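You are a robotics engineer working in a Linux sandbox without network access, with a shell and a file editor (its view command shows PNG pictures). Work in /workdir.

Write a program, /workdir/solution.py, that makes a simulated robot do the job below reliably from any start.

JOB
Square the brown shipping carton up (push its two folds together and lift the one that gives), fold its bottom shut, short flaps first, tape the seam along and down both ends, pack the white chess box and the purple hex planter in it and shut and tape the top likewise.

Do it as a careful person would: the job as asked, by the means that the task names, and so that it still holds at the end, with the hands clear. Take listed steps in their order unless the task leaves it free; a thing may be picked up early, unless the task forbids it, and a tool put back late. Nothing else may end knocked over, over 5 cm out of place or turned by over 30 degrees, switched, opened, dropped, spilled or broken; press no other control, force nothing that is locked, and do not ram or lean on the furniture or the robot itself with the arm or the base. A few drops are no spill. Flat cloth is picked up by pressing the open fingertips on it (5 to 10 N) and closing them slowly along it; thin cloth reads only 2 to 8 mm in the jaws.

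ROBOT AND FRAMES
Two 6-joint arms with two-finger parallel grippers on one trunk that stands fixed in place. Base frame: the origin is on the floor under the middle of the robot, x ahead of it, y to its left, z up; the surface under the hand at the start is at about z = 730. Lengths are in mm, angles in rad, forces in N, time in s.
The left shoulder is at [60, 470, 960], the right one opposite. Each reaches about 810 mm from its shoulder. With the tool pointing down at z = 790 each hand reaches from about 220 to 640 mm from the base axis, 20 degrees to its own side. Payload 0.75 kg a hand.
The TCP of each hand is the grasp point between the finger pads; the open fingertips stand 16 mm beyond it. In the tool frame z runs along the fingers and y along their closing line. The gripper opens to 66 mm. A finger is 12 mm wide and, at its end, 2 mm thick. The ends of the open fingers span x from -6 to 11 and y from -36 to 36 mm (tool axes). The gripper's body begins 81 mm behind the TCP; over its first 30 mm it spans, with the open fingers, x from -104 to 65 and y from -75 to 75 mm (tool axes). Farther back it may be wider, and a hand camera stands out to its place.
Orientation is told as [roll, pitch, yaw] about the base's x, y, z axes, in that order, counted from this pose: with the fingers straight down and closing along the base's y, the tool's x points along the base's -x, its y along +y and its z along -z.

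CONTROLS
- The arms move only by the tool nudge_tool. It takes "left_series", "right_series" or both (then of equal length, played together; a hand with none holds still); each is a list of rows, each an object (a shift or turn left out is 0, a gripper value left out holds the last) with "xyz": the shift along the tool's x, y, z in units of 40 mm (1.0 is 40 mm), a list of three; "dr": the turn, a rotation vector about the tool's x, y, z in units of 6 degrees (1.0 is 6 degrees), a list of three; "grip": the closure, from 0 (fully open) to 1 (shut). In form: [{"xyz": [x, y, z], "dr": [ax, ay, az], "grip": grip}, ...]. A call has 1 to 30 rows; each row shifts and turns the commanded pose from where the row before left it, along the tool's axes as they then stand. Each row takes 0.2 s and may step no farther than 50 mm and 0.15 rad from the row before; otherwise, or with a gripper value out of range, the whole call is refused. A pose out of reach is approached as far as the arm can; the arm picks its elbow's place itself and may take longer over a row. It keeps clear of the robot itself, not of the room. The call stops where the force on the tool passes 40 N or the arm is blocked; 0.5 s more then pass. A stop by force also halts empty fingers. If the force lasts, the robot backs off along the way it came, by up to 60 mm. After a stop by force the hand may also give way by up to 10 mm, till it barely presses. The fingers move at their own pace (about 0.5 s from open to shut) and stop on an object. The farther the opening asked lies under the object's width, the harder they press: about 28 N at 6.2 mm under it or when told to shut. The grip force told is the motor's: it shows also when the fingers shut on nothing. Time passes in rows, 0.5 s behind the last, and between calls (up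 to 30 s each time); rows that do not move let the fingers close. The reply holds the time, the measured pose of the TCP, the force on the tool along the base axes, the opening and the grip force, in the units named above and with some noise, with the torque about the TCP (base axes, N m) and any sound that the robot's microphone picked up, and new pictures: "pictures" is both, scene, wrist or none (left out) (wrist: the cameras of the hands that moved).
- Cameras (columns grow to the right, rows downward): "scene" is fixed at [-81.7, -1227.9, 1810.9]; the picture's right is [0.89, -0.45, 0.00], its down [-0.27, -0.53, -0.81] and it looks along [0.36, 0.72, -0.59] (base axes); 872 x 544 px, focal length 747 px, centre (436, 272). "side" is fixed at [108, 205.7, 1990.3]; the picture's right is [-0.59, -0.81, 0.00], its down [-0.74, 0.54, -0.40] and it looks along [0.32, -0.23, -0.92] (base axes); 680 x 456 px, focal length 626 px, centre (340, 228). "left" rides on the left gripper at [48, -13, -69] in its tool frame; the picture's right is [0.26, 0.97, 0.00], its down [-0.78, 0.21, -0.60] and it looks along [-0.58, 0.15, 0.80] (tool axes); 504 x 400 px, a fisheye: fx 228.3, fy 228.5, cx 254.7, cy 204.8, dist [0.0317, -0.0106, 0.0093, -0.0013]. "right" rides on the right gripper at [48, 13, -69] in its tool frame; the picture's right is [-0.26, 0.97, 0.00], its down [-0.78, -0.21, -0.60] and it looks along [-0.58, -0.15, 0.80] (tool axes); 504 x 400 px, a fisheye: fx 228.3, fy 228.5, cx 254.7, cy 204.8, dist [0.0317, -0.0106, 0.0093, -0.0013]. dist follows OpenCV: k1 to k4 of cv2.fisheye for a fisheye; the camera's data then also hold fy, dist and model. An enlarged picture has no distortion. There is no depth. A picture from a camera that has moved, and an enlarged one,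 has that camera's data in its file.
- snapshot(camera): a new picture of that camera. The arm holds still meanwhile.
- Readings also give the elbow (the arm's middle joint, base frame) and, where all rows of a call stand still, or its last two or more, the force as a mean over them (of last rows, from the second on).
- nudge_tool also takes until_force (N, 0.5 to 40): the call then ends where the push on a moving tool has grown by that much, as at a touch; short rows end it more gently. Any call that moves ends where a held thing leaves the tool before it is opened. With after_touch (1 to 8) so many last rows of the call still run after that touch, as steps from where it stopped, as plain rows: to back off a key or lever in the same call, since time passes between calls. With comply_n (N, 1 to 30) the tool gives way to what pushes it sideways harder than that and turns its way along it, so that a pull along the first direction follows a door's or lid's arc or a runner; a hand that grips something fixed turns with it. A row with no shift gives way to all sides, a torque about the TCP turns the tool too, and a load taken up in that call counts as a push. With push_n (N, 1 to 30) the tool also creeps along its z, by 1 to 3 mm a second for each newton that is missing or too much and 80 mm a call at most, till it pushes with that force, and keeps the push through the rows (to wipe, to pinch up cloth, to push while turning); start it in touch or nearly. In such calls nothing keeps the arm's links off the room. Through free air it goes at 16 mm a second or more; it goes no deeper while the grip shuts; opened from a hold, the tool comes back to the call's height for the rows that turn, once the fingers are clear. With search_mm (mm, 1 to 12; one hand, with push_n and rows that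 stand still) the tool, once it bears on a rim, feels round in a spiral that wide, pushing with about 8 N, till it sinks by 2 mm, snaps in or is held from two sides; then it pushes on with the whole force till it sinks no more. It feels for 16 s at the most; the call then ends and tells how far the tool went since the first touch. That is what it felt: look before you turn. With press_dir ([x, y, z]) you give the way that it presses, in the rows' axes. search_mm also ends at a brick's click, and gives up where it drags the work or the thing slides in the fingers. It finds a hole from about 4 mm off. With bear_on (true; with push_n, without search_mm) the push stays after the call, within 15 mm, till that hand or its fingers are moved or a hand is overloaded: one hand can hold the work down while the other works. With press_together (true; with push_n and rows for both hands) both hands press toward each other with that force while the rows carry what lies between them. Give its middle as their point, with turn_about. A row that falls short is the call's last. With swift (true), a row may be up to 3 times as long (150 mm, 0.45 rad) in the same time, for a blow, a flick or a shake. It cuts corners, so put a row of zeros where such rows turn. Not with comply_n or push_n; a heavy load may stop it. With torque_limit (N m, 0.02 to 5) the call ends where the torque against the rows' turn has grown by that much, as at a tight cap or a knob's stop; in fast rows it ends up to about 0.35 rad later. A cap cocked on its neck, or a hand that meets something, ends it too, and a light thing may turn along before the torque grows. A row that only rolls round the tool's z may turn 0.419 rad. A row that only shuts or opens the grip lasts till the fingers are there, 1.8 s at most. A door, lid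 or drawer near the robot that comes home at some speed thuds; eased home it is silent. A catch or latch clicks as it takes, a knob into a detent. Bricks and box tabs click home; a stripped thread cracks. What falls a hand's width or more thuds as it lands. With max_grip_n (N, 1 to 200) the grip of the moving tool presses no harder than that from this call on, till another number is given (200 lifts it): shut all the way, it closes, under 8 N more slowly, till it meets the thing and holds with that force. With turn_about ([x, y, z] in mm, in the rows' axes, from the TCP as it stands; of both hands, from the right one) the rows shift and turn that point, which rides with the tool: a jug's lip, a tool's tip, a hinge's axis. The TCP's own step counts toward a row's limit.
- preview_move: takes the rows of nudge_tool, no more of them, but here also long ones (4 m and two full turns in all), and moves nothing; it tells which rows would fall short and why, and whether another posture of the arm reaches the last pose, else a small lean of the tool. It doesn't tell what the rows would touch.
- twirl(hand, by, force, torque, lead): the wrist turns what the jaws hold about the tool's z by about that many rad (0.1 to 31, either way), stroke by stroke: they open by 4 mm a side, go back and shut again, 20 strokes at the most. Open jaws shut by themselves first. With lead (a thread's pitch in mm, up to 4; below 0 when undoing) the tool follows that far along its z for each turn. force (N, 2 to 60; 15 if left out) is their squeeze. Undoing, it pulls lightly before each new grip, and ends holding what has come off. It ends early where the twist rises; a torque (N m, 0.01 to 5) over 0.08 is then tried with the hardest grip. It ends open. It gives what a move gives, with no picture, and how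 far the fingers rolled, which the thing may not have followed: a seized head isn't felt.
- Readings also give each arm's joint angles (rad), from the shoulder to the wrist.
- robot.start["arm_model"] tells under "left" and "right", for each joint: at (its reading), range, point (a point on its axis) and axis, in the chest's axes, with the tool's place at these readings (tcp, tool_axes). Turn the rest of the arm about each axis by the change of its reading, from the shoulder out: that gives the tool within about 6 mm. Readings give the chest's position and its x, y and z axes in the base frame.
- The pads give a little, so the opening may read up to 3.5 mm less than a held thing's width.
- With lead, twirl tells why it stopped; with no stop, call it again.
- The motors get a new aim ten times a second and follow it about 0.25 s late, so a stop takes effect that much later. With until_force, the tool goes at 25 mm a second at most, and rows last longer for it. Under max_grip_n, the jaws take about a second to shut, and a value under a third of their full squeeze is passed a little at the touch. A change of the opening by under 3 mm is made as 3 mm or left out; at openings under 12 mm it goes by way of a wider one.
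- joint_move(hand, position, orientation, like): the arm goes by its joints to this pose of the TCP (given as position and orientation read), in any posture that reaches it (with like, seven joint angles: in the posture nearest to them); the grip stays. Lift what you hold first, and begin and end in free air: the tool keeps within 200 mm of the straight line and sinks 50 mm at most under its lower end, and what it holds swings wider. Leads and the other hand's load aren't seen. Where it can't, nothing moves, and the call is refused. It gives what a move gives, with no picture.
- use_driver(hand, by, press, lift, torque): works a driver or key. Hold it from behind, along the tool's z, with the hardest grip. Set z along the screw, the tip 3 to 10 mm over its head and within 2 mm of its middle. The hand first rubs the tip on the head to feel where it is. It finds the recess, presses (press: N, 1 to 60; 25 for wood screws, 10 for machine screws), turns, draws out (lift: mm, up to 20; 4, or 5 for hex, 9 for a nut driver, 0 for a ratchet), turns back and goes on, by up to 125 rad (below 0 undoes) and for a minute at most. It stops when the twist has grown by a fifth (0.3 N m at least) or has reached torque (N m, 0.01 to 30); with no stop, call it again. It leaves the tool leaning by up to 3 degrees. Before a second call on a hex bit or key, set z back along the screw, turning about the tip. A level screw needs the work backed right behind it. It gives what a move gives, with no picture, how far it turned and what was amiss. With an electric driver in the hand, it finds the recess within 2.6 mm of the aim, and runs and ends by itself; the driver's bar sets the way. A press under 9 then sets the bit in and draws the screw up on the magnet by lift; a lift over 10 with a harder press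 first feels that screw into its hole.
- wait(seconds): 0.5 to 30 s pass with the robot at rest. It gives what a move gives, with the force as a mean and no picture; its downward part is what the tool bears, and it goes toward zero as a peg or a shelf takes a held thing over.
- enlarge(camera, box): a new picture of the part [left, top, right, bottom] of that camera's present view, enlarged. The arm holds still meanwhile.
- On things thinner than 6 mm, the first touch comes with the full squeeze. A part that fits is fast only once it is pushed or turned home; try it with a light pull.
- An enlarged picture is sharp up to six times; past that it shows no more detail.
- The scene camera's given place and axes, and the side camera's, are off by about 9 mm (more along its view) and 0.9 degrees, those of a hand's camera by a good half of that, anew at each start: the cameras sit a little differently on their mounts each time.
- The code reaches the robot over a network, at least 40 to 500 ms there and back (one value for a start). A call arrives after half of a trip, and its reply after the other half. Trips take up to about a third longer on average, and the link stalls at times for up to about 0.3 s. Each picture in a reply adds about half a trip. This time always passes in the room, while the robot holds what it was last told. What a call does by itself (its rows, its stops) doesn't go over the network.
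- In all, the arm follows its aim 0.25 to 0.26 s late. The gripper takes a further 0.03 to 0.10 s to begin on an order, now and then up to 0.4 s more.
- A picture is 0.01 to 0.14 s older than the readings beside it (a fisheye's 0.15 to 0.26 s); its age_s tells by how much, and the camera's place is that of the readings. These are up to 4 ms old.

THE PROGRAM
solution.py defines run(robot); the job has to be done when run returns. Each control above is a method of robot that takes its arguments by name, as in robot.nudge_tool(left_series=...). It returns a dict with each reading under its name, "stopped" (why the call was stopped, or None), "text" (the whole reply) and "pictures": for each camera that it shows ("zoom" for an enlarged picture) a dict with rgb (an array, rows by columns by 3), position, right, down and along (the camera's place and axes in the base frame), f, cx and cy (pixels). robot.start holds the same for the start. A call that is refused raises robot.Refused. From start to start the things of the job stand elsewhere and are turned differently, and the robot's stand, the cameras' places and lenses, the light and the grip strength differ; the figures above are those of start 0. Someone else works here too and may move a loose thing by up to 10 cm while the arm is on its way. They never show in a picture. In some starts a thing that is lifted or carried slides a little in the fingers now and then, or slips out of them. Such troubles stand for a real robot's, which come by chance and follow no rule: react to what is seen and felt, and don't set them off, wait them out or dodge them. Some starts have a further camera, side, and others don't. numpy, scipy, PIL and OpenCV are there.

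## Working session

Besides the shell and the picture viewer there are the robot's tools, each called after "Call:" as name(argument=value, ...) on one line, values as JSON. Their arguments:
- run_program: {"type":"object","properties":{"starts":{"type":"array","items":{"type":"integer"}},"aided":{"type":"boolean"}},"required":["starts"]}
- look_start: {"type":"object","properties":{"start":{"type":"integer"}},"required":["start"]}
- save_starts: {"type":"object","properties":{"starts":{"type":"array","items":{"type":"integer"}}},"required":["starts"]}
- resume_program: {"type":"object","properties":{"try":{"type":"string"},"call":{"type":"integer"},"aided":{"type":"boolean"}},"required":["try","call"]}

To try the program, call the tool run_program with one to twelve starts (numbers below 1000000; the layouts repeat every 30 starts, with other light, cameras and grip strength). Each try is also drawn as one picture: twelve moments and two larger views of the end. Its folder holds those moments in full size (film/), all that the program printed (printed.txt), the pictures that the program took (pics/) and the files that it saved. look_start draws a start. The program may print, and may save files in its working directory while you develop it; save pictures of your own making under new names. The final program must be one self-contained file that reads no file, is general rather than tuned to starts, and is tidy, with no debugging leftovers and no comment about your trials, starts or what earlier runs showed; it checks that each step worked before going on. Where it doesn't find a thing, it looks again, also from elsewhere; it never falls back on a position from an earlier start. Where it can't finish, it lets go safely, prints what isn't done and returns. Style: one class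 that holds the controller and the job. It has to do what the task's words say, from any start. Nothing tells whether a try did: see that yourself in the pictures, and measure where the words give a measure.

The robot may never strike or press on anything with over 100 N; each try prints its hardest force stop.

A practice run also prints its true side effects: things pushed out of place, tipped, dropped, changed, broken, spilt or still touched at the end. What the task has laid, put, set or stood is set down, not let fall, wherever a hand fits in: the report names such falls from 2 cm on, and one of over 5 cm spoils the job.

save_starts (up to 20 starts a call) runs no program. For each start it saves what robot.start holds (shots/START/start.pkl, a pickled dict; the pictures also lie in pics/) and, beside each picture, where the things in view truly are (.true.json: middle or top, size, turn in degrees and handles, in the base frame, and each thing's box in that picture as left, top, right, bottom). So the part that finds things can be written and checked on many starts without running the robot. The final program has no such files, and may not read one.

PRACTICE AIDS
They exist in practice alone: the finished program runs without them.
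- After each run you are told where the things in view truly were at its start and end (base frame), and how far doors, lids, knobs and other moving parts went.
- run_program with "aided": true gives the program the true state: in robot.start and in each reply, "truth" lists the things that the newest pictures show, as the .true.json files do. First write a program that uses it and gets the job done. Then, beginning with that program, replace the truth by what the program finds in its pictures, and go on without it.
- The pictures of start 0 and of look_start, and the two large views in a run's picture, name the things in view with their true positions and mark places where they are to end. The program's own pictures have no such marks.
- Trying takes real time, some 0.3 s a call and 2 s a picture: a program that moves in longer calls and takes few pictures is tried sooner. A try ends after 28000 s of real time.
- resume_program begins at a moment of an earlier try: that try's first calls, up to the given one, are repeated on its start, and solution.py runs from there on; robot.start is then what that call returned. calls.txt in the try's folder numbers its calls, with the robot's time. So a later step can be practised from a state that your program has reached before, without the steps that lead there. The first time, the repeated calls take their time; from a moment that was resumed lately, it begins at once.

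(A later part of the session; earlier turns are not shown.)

Call:
resume_program(try="077_start2", call=244, aided=true)

```text
start 2: the program ran to its end; ended at 840 s after 332 calls; force stops 0; side effects: order carton back bottom is still touched; order gun is still touched; picture: runs/081_start2/film.png
truly, at the start (base frame, mm): brown shipping carton middle [385.0, -88.0, 732.0], turned -100.0 degrees; white chess box middle [536.0, 98.0, 749.0], turned -46.0 degrees; brown shipping carton inside top [341.0, -80.0, 803.0], turned -100.0 degrees; purple hex planter middle [477.0, 228.0, 751.0], turned -63.0 degrees; brown shipping carton back wall middle [361.0, -225.0, 741.0], turned to 178.0 degrees (shut 90.0, open 0.0); brown shipping carton back bottom flap middle [276.0, -211.0, 741.0], turned to 0.0 degrees (shut 90.0, open 0.0); brown shipping carton back top flap middle [447.0, -240.0, 741.0], turned to 0.0 degrees (shut 90.0, open 0.0); brown shipping carton right bottom flap middle [274.0, -246.0, 734.0], turned to -0.0 degrees (shut 90.0, open 0.0); brown shipping carton left wall middle [391.0, -53.0, 738.0], turned to 2.0 degrees (shut 90.0, open 0.0); brown shipping carton front bottom flap middle [300.0, -73.0, 732.0], turned to 0.0 degrees (shut 90.0, open 0.0); brown shipping carton front top flap middle [470.0, -102.0, 732.0], turned to 0.0 degrees (shut 90.0, open 0.0); brown shipping carton left bottom flap middle [310.0, -39.0, 738.0], turned to 0.0 degrees (shut 90.0, open 0.0); brown shipping carton left top flap middle [472.0, -67.0, 738.0], turned to 0.0 degrees (shut 90.0, open 0.0); carton leaflet middle [779.0, -173.0, 863.0], turned -94.0 degrees
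truly, at the end (base frame, mm): brown shipping carton middle [294.0, -160.0, 851.0], turned -47.0 degrees; white chess box middle [508.0, 184.0, 749.0], turned -91.0 degrees; brown shipping carton inside top [347.0, -111.0, 896.0], turned -47.0 degrees; purple hex planter middle [293.0, 188.0, 751.0], turned -65.0 degrees; brown shipping carton left bottom flap middle [298.0, -60.0, 892.0], turned to 98.6 degrees (shut 90.0, open 0.0); blue tape gun middle [530.0, -143.0, 1031.0], turned -135.0 degrees; brown shipping carton back bottom flap middle [375.0, -88.0, 901.0], turned to 91.0 degrees (shut 90.0, open 0.0); brown shipping carton back wall middle [401.0, -64.0, 851.0], turned to 90.9 degrees (shut 90.0, open 0.0); brown shipping carton left wall middle [275.0, -34.0, 851.0], turned to 89.1 degrees (shut 90.0, open 0.0); brown shipping carton front bottom flap middle [321.0, -136.0, 902.0], turned to 90.2 degrees (shut 90.0, open 0.0); brown shipping carton right bottom flap middle [397.0, -164.0, 890.0], turned to 103.0 degrees (shut 90.0, open 0.0); brown shipping carton left top flap middle [274.0, -34.0, 769.0], turned to 0.1 degrees (shut 90.0, open 0.0); brown shipping carton back top flap middle [396.0, -68.0, 765.0], turned to 10.1 degrees (shut 90.0, open 0.0); brown shipping carton front top flap middle [294.0, -160.0, 765.0], turned to 0.4 degrees (shut 90.0, open 0.0); brown shipping carton right top flap middle [420.0, -190.0, 769.0], turned to 0.1 degrees (shut 90.0, open 0.0); carton leaflet middle [779.0, -173.0, 863.0], turned -94.0 degrees
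truly, parts that move: brown shipping carton back wall turns from 90 (shut) to 0 (open) degrees: 178 at the start, 90.9 to 178 on the way, 90.9 at the end; brown shipping carton back bottom flap turns from 90 (shut) to 0 (open) degrees: 0 at the start, 0 to 91.4 on the way, 91 at the end; brown shipping carton back top flap turns from 90 (shut) to 0 (open) degrees: 0 at the start, -0.5 to 19.4 on the way, 10.1 at the end; brown shipping carton right bottom flap turns from 90 (shut) to 0 (open) degrees: -0 at the start, -0 to 108.2 on the way, 103 at the end; brown shipping carton left wall turns from 90 (shut) to 0 (open) degrees: 2 at the start, 2 to 89.1 on the way, 89.1 at the end; brown shipping carton front bottom flap turns from 90 (shut) to 0 (open) degrees: 0 at the start, 0 to 90.8 on the way, 90.2 at the end; brown shipping carton front top flap turns from 90 (shut) to 0 (open) degrees: 0 at the start, -5.3 to 1.8 on the way, 0.4 at the end; brown shipping carton left bottom flap turns from 90 (shut) to 0 (open) degrees: 0 at the start, 0 to 101.9 on the way, 98.6 at the end
```

```bash
cd /workdir && tools/l; python tools/mont.py 081 left -c 3 -w 504
```

```text
# 081_start2
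restored gun 0.0
  gun 0.84/80 p(-81,-27,20) tilt51 err(6,9,3) rot(2,0,-2) lag(4,0,13)
  gun 0.92/88 p(-81,-27,20) tilt50 err(-2,2,-2) rot(0,0,-1) lag(1,0,0)
  gun 0.80/78 p(-87,-27,21) tilt52 err(0,1,-5) rot(0,0,-1) lag(1,-2,-3)
  carton 0.75/67 at(350,-114,851) az-41 w89 (90,90,86,89) err(1,-2,-1) 0.7 true w89 B[96 101 84 91] T[0 0 1 ?]
touch rol(-122,-4,-53) err(-1,3,-2) lag(3,1,7) tr(-4,-1,-5) F0.8 g-57 ax0 c(2,1) B[97 101 84 91] t52 R0
-156 rol(-123,-3,-52) err(-1,4,-3) lag(2,-2,3) tr(-4,-2,-3) F3.5 g-56 ax-0 c(2,1) B[97 102 84 91] t51 R1
-147 rol(-123,1,-39) err(-1,0,-2) lag(2,0,-2) tr(-6,-2,-4) F3.6 g-54 ax-0 c(2,1) B[97 102 84 91] t51 R2
-138 rol(-123,0,-26) err(0,3,-3) lag(3,-2,-1) tr(-6,-3,-5) F3.4 g-55 ax-0 c(2,1) B[97 102 84 91] t51 R2
-129 rol(-122,-3,-19) err(-1,5,-4) lag(2,0,1) tr(-6,-3,-4) F3.2 g-54 ax-1 c(2,1) B[97 102 84 91] t52 R3
  gun 0.87/86 p(-89,-26,21) tilt52 err(3,6,-1) rot(0,-1,-1) lag(2,4,5)
  carton 0.75/68 at(349,-114,851) az-41 w89 (90,90,86,89) err(1,-2,-1) 0.8 true w89 B[97 102 84 91] T[0 0 1 ?]
touch rol(-94,3,18) err(-7,0,-2) lag(0,-3,-8) tr(5,4,5) g10 ax0 c(2,1) B[98 103 85 91] t52 R0
-98 rol(-90,-8,11) err(-5,2,-2) lag(-5,6,-1) tr(2,7,5) g10 ax2 c(2,1) B[99 105 91 91] t52 R1
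-85 rol(-80,-8,11) err(-5,1,-2) lag(-2,7,-1) tr(1,11,5) g10 ax2 c(2,1) B[100 106 91 91] t52 R2
-72 rol(-66,-6,11) err(-6,1,-2) lag(-2,5,-1) tr(0,15,5) g10 ax2 c(2,1) B[101 107 91 91] t52 R3
-59 rol(-54,-2,11) err(-7,1,-2) lag(-1,1,-1) tr(-1,15,5) g10 ax2 c(2,1) B[101 107 91 91] t52 R3
-46 rol(-42,-2,11) err(-7,1,-2) lag(0,1,-1) tr(-1,16,5) g10 ax2 c(2,1) B[101 108 91 91] t52 R4
-33 rol(-29,0,11) err(-5,1,-2) lag(-1,-1,-1) tr(-2,15,5) g10 ax2 c(2,1) B[102 108 91 91] t52 R5
-20 rol(-16,4,11) err(-5,1,-1) lag(0,-5,-2) tr(-2,12,5) g10 ax2 c(2,1) B[102 108 91 91] t52 R5
-7 rol(-4,3,11) err(-5,0,-2) lag(0,-3,-1) tr(-2,10,5) g10 ax2 c(2,1) B[102 108 91 91] t52 R6
[307 526.0] ==== half (real 103)
  carton 0.61/49 at(364,-109,852) az-50 w89 (90,90,86,89) err(15,2,1) -8.5 true w89 B[102 108 91 91]
6 rol(7,13,11) err(-6,-1,-2) lag(-4,0,1) tr(-4,9,5) g9 ax2 c(10,-11) B[102 108 91 91] t52 R7
19 rol(14,16,11) err(-7,-1,-2) lag(2,-1,0) tr(-3,9,5) g9 ax2 c(10,-11) B[102 108 91 91] t51 R7
32 rol(28,17,11) err(-5,-1,-1) lag(-1,0,0) tr(-4,9,5) g9 ax2 c(10,-11) B[102 108 91 91] t52 R8
45 rol(41,18,11) err(-6,0,-1) lag(0,0,0) tr(-4,9,5) g9 ax2 c(10,-11) B[102 108 91 91] t52 R8
58 rol(51,21,12) err(-5,-1,-2) lag(1,0,0) tr(-3,9,5) g9 ax2 c(10,-11) B[102 108 91 91] t52 R8
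71 rol(67,22,12) err(-7,0,-2) lag(-1,-1,-1) tr(-4,8,5) g9 ax2 c(10,-11) B[102 107 91 91] t52 R8
77 rol(70,23,12) err(-7,-1,-2) lag(3,0,-1) tr(-2,8,5) g9 ax2 c(10,-11) B[102 107 91 91] t52 R8
83 rol(79,24,12) err(-5,-1,-1) lag(-2,-1,-1) tr(-3,8,5) g9 ax2 c(10,-11) B[101 107 91 91] t52 R8
89 rol(83,25,12) err(-4,-1,-1) lag(-1,0,-1) tr(-4,8,5) g10 ax2 c(10,-11) B[101 107 91 91] t52 R8
95 rol(90,26,12) err(-6,-1,-1) lag(1,0,-2) tr(-3,8,5) g9 ax2 c(10,-11) B[101 107 91 91] t52 R8
101 rol(94,28,12) err(-6,-1,-1) lag(1,-1,-2) tr(-3,7,5) g10 ax2 c(10,-11) B[101 107 91 91] t52 R8
107 rol(102,27,12) err(-8,-1,-2) lag(-1,1,-1) tr(-3,8,5) g10 ax2 c(10,-11) B[101 107 91 91] t51 R8
    heard: snap t=587.5
  gun 0.87/84 p(-90,-26,22) tilt51 err(3,6,-2) rot(1,0,-1) lag(1,4,3)
  carton 0.60/49 at(368,-107,852) az-52 w89 (90,90,86,89) err(19,3,1) -10.5 true w89 B[101 107 91 91] T[0 0 -0 1]
touch rol(-103,10,12) err(-6,-1,-3) lag(-2,-5,1) tr(6,10,-2) g10 ax0 c(12,-15) B[101 106 91 91] t51 R0
-100 rol(-103,9,11) err(-4,0,-1) lag(-4,-4,0) tr(3,7,-2) g10 ax0 c(12,-15) B[101 106 91 91] t52 R1
-87 rol(-88,6,11) err(-7,3,-2) lag(-4,-2,0) tr(1,6,-2) g9 ax1 c(12,-15) B[101 106 91 91] t52 R1
-74 rol(-84,8,11) err(-5,2,-2) lag(3,-1,0) tr(2,6,-2) g10 ax1 c(12,-15) B[100 106 91 91] t51 R2
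-61 rol(-63,12,11) err(-7,1,-2) lag(-3,-2,1) tr(1,4,-2) g9 ax1 c(12,-15) B[100 106 91 91] t51 R3
-48 rol(-54,13,11) err(-7,2,-2) lag(1,0,0) tr(1,4,-2) g9 ax1 c(12,-15) B[100 106 91 91] t51 R3
-35 rol(-43,14,11) err(-5,2,-1) lag(0,0,0) tr(1,4,-2) g10 ax1 c(12,-15) B[100 106 91 91] t51 R4
-22 rol(-30,17,11) err(-6,2,-1) lag(1,0,0) tr(2,4,-2) g9 ax1 c(12,-15) B[100 106 91 91] t51 R4
-9 rol(-18,19,11) err(-5,1,-1) lag(1,1,0) tr(2,5,-2) g10 ax1 c(12,-15) B[100 106 91 91] t51 R4
4 rol(-3,22,11) err(-5,1,-1) lag(-1,0,0) tr(2,5,-2) g10 ax1 c(12,-15) B[100 106 91 91] t51 R4
17 rol(11,25,11) err(-6,1,-1) lag(-1,0,0) tr(1,5,-2) g9 ax1 c(12,-15) B[100 106 91 91] t51 R4
30 rol(22,28,12) err(-5,0,-2) lag(-1,0,0) tr(0,5,-2) g9 ax1 c(12,-15) B[100 106 91 91] t51 R4
43 rol(35,31,12) err(-5,0,-1) lag(0,0,-1) tr(0,5,-2) g9 ax1 c(12,-15) B[100 106 91 91] t51 R4
56 rol(49,31,12) err(-5,1,-2) lag(-2,1,0) tr(-1,6,-2) g9 ax1 c(12,-15) B[100 106 91 91] t52 R4
    heard: snap t=643.0
69 rol(58,35,12) err(-6,0,-2) lag(3,0,-1) tr(1,6,-2) g9 ax1 c(12,-15) B[100 106 91 91] t51 R4
82 rol(56,37,12) err(-4,-2,-1) lag(12,-1,-1) tr(8,5,-2) g12 ax1 c(12,-15) B[100 106 91 91] t51 R4
88 rol(58,39,12) err(-5,-2,-1) lag(8,0,-1) tr(13,5,-2) g15 ax1 c(12,-14) B[100 106 91 91] t51 R4
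94 rol(60,41,12) err(-8,-1,-1) lag(22,-1,-1) tr(26,5,-2) g17 ax1 c(12,-13) B[100 106 91 91] t51 R4
100 rol(59,46,12) err(-6,-2,0) lag(33,-3,-2) tr(35,2,-2) g17 ax0 c(12,-13) B[100 106 91 91] t51 R4
106 rol(61,45,12) err(-7,-2,0) lag(38,-2,-2) tr(35,2,-2) g17 ax0 c(12,-13) B[100 106 91 91] t51 R4
  gun 0.90/81 p(-91,-26,22) tilt50 err(3,6,-3) rot(0,-1,-1) lag(2,4,3)
  carton 0.58/46 at(369,-106,852) az-52 w89 (90,90,86,89) err(18,4,1) -10.4 true w89 B[100 105 90 91] T[0 0 -2 2]
touch rol(-108,-16,10) err(-6,1,-3) lag(4,1,2) tr(3,4,0) g9 ax1 c(12,-13) B[100 105 90 91] t50 R0
-102 rol(-115,-21,6) err(-3,3,-3) lag(4,8,6) tr(5,9,0) F1.1 g10 ax1 c(12,-13) B[100 105 90 91] t51 R0
-102 rol(-113,-21,6) err(-7,2,-2) lag(6,10,7) tr(9,15,0) F2.0 g11 ax1 c(12,-15) B[100 105 90 91] t52 R0
-102 rol(-113,-21,6) err(-6,2,-2) lag(5,6,6) tr(11,19,0) F2.4 g12 ax1 c(12,-15) B[100 105 90 91] t52 R0
-89 rol(-113,-13,5) err(-6,-1,-1) lag(7,-3,7) tr(15,17,0) F3.6 g17 ax2 c(12,-15) B[100 105 90 91] t50 R0
-76 rol(-61,-5,12) err(-6,1,-2) lag(-19,-10,1) tr(4,11,0) g15 ax4 c(12,-15) B[100 105 90 91] t48 R1
-63 rol(-57,-4,12) err(-7,2,-1) lag(-6,-5,-1) tr(0,8,0) g14 ax5 c(12,-15) B[100 105 90 91] t47 R1
-50 rol(-48,-1,12) err(-8,0,-1) lag(-3,-2,-1) tr(-1,7,0) g14 ax5 c(12,-15) B[100 105 90 91] t47 R2
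-37 rol(-37,2,12) err(-8,0,-1) lag(-2,-2,-1) tr(-3,6,0) g14 ax5 c(12,-15) B[100 105 90 91] t47 R2
-24 rol(-26,4,12) err(-8,-1,-1) lag(0,0,-1) tr(-3,6,0) g14 ax5 c(12,-15) B[100 105 90 91] t47 R3
-11 rol(-18,6,12) err(-6,0,-1) lag(2,-1,-1) tr(-1,6,0) g15 ax5 c(12,-15) B[100 105 90 91] t47 R3
2 rol(0,9,12) err(-6,-1,-1) lag(-2,-1,-1) tr(-3,5,0) g14 ax5 c(12,-15) B[100 105 90 91] t46 R4
15 rol(13,11,12) err(-7,-2,-1) lag(-2,0,-1) tr(-4,6,0) g14 ax5 c(12,-15) B[100 105 90 91] t46 R5
28 rol(24,10,12) err(-6,1,-1) lag(-1,1,-1) tr(-5,6,0) g14 ax6 c(12,-15) B[100 105 90 91] t46 R6
41 rol(37,14,13) err(-7,0,-1) lag(0,1,-1) tr(-5,7,0) g14 ax6 c(12,-15) B[100 105 90 91] t46 R6
54 rol(49,17,12) err(-6,0,-1) lag(0,0,-2) tr(-4,7,0) g14 ax6 c(12,-15) B[100 105 90 91] t46 R7
67 rol(63,20,13) err(-7,-1,-1) lag(-1,-1,-2) tr(-5,6,0) g13 ax6 c(12,-15) B[100 105 90 91] t46 R7
80 rol(78,20,13) err(-9,1,-1) lag(0,-1,-2) tr(-5,5,0) g12 ax7 c(12,-15) B[100 105 90 91] t45 R7
86 rol(82,22,13) err(-8,-1,-1) lag(0,0,-2) tr(-4,5,0) g12 ax7 c(12,-15) B[100 105 90 91] t45 R7
92 rol(83,24,13) err(-7,-3,-1) lag(5,1,-2) tr(-2,6,0) g13 ax7 c(12,-15) B[100 105 90 91] t45 R7
98 rol(84,24,13) err(-6,-3,-1) lag(9,1,-2) tr(4,6,0) g12 ax8 c(12,-15) B[100 105 90 91] t44 R7
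104 rol(86,22,14) err(-6,-1,-1) lag(14,-1,-2) tr(13,6,0) g12 ax10 c(12,-15) B[100 105 90 91] t42 R7
    heard: snap t=749.7
  gun 0.83/59 p(-92,-26,23) tilt38 err(4,6,-1) rot(0,0,-2) lag(1,5,5)
  carton 0.69/56 at(369,-107,852) az-54 w89 (90,90,86,89) err(20,3,1) -11.3 true w89 B[100 104 90 91] T[0 0 -0 1]
touch rol(-108,-3,12) err(-5,-2,-3) lag(-1,0,1) tr(8,5,2) g10 ax0 c(12,-16) B[99 104 90 91] t38 R0
-104 rol(-114,-11,6) err(-7,2,-3) lag(3,11,7) tr(9,11,2) F0.7 g11 ax1 c(12,-16) B[99 104 90 91] t40 R1
-91 rol(-112,-9,7) err(-8,1,-2) lag(8,9,6) tr(14,16,2) F3.2 g14 ax-0 c(12,-16) B[99 104 90 91] t41 R1
-78 rol(-112,-7,5) err(-7,3,-1) lag(7,6,7) tr(18,18,2) F3.6 g20 ax3 c(15,-22) B[99 104 90 91] t40 R1
-65 rol(-72,-1,14) err(-5,3,-1) lag(-25,-6,4) tr(3,13,2) g24 ax10 c(17,-25) B[99 104 90 91] t35 R2
-52 rol(-42,-2,14) err(-7,2,-1) lag(-14,-5,1) tr(-5,10,2) g20 ax15 c(17,-25) B[99 104 90 91] t29 R3
  gun 0.20/15 p(-93,-26,20) tilt29 err(0,60,-46) rot(11,-14,-18) lag(12,-14,8)
-39 rol(30,-6,16) err(-68,30,-14) lag(-18,-1,8) tr(-16,10,2) g1 ax25 c(17,-27) B[99 104 90 91] t29 R4
  gun 0.24/18 p(-93,-26,20) tilt29 err(0,62,-47) rot(10,-15,-18) lag(3,-3,9)
-26 rol(31,-7,17) err(-70,32,-16) lag(-4,0,9) tr(-18,10,2) g0 ax26 c(17,-27) B[99 104 90 91] t29 R4
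  gun 0.15/12 p(-93,-26,20) tilt29 err(0,61,-48) rot(10,-15,-18) lag(0,2,9)
-13 rol(38,-7,17) err(-69,32,-16) lag(2,1,9) tr(-17,11,2) g1 ax26 c(17,-27) B[99 104 90 91] t29 R4
0 rol(53,-7,17) err(-10,2,-3) lag(0,-1,5) tr(-18,10,2) g0 ax27 c(17,-27) B[99 104 90 91] t15 R4
13 rol(10,4,19) err(-12,5,-5) lag(4,-1,8) tr(-15,9,2) g1 ax33 c(17,-25) B[99 104 90 91] t8 R4
26 rol(7,6,21) err(-9,3,-4) lag(12,-2,6) tr(-8,8,2) g3 ax37 c(17,-23) B[99 104 90 91] t1 R4
39 rol(17,13,21) err(-9,-3,1) lag(15,-2,5) tr(1,7,2) g3 ax41 c(17,-23) B[99 104 90 91] t-7 R4
52 rol(36,12,24) err(-10,-2,-1) lag(9,-4,0) tr(7,4,2) g2 ax44 c(17,-9) B[99 104 90 91] t-11 R4
65 rol(46,12,24) err(-8,1,-4) lag(12,-8,-2) tr(14,0,2) g1 ax46 c(17,-1) B[99 104 90 91] t-12 R4
78 rol(52,13,24) err(-8,2,-3) lag(16,-7,-8) tr(24,-4,2) g-2 ax46 c(17,0) B[99 104 90 91] t-13 R4
84 rol(56,15,24) err(-9,2,-2) lag(19,-7,-10) tr(32,-4,2) g-4 ax46 c(17,0) B[99 104 90 91] t-13 R4
90 rol(57,21,23) err(-4,-3,1) lag(22,-10,-10) tr(35,-1,2) g-4 ax45 c(17,0) B[99 104 90 91] t-14 R4
96 rol(52,25,22) err(-6,1,0) lag(23,-13,-11) tr(35,-1,2) g-1 ax45 c(17,0) B[99 104 90 91] t-13 R4
102 rol(52,26,23) err(-7,2,-1) lag(35,-16,-11) tr(35,-1,2) g0 ax45 c(17,0) B[99 104 90 91] t-13 R4
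    STOP t=830.2 stopped in row 3 (right hand): the arm was blocked (hand on the other arm); the commanded pose is now the meas
    heard: snap t=836.6
  gun 0.75/44 p(-89,-30,28) tilt-9 err(0,3,2) rot(-2,2,-1) lag(-3,-1,-5)
  carton 0.44/43 at(363,-102,852) az-55 w89 (90,90,86,89) err(15,2,1) -8.6 true w89 B[99 103 90 91] T[0 0 0 10]
elf.move(right=self.station(s, pitch, 0, 20, aside), step=12)
  File "solution.py", line 300, in move
    planned = {h: self.aims(h, poses[h]) for h in routes}
  File "solution.py", line 291, in aims
    raise Unfinished(f"the {hand} hand can't reach {way.p.round()}")
RuntimeError: the right hand can't reach [ 466. -162. 1118.]
   carton 0.44/43 at(363,-102,852) az-55 w89 (90,90,86,89) err(15,2,1) -8.6 true w89 B[99 103 90 91] T[0 0 0 10]
[575 839.8] end (real 491)
/workdir/runs/081_start2 7 (1512, 1200)
```

View /workdir/view/a.png

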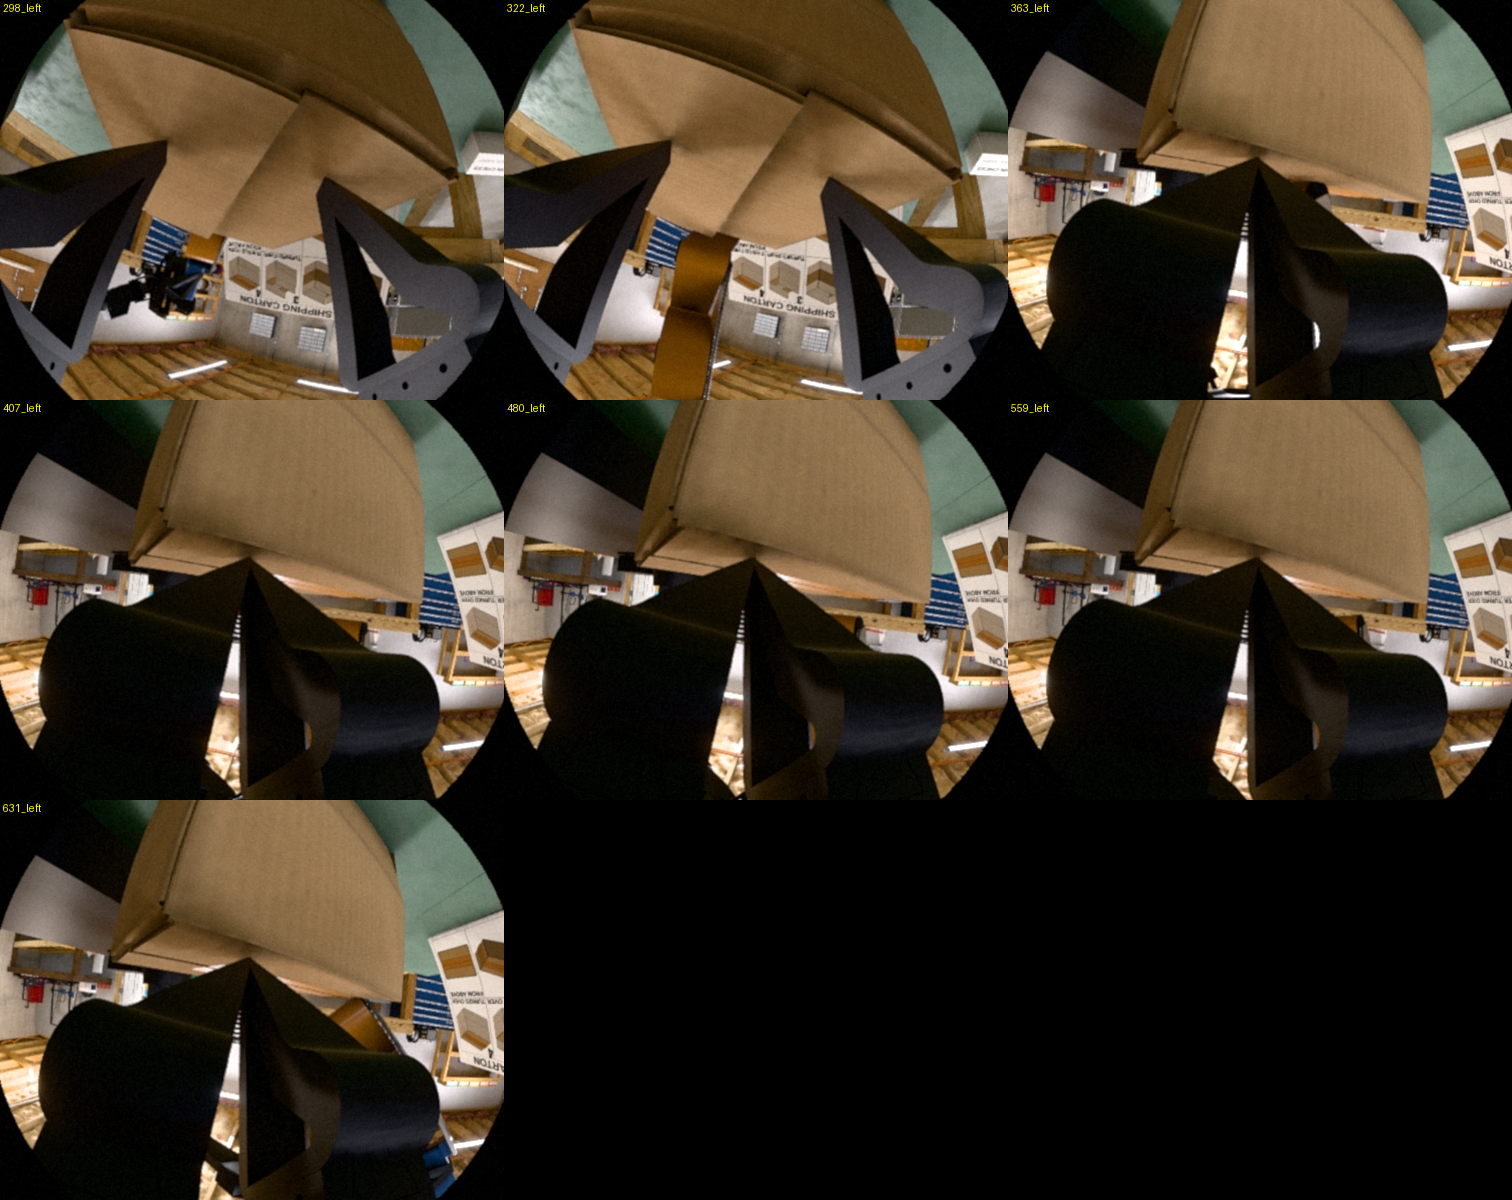

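```bash
cd /workdir; ls; wc -l src/*.py; cat tests/t.py
```

```text
dev
pics
runs
shots
solution.py
src
start0
tests
tools
view
  115 src/00_head.py
  320 src/10_arm.py
  220 src/20_see.py
  124 src/25_shapes.py
   96 src/30_survey.py
  105 src/40_carry.py
  182 src/50_flat.py
   74 src/60_flaps.py
  197 src/70_tape.py
    3 src/99_tail.py
 1436 total
def test(c):
    c.restore('077_start2','gun'); c.in_hand(c.gun); c.see_gun()
    c.things["back of the table"]=[Part(block(300, 540, h), vec(x, -215, TABLE + h/2), np.eye(3), None) for x,h in ((785,90),(840,280))]
    home=Way(c.goal['right'].p-Z*110,c.goal['right'].R)
    c.tape(); c.put_gun(home); c.find('tape gun','right')
    c.move(left=c.shifted('left',Z*70)); c.see_standing('left'); c.mark('taped')
```

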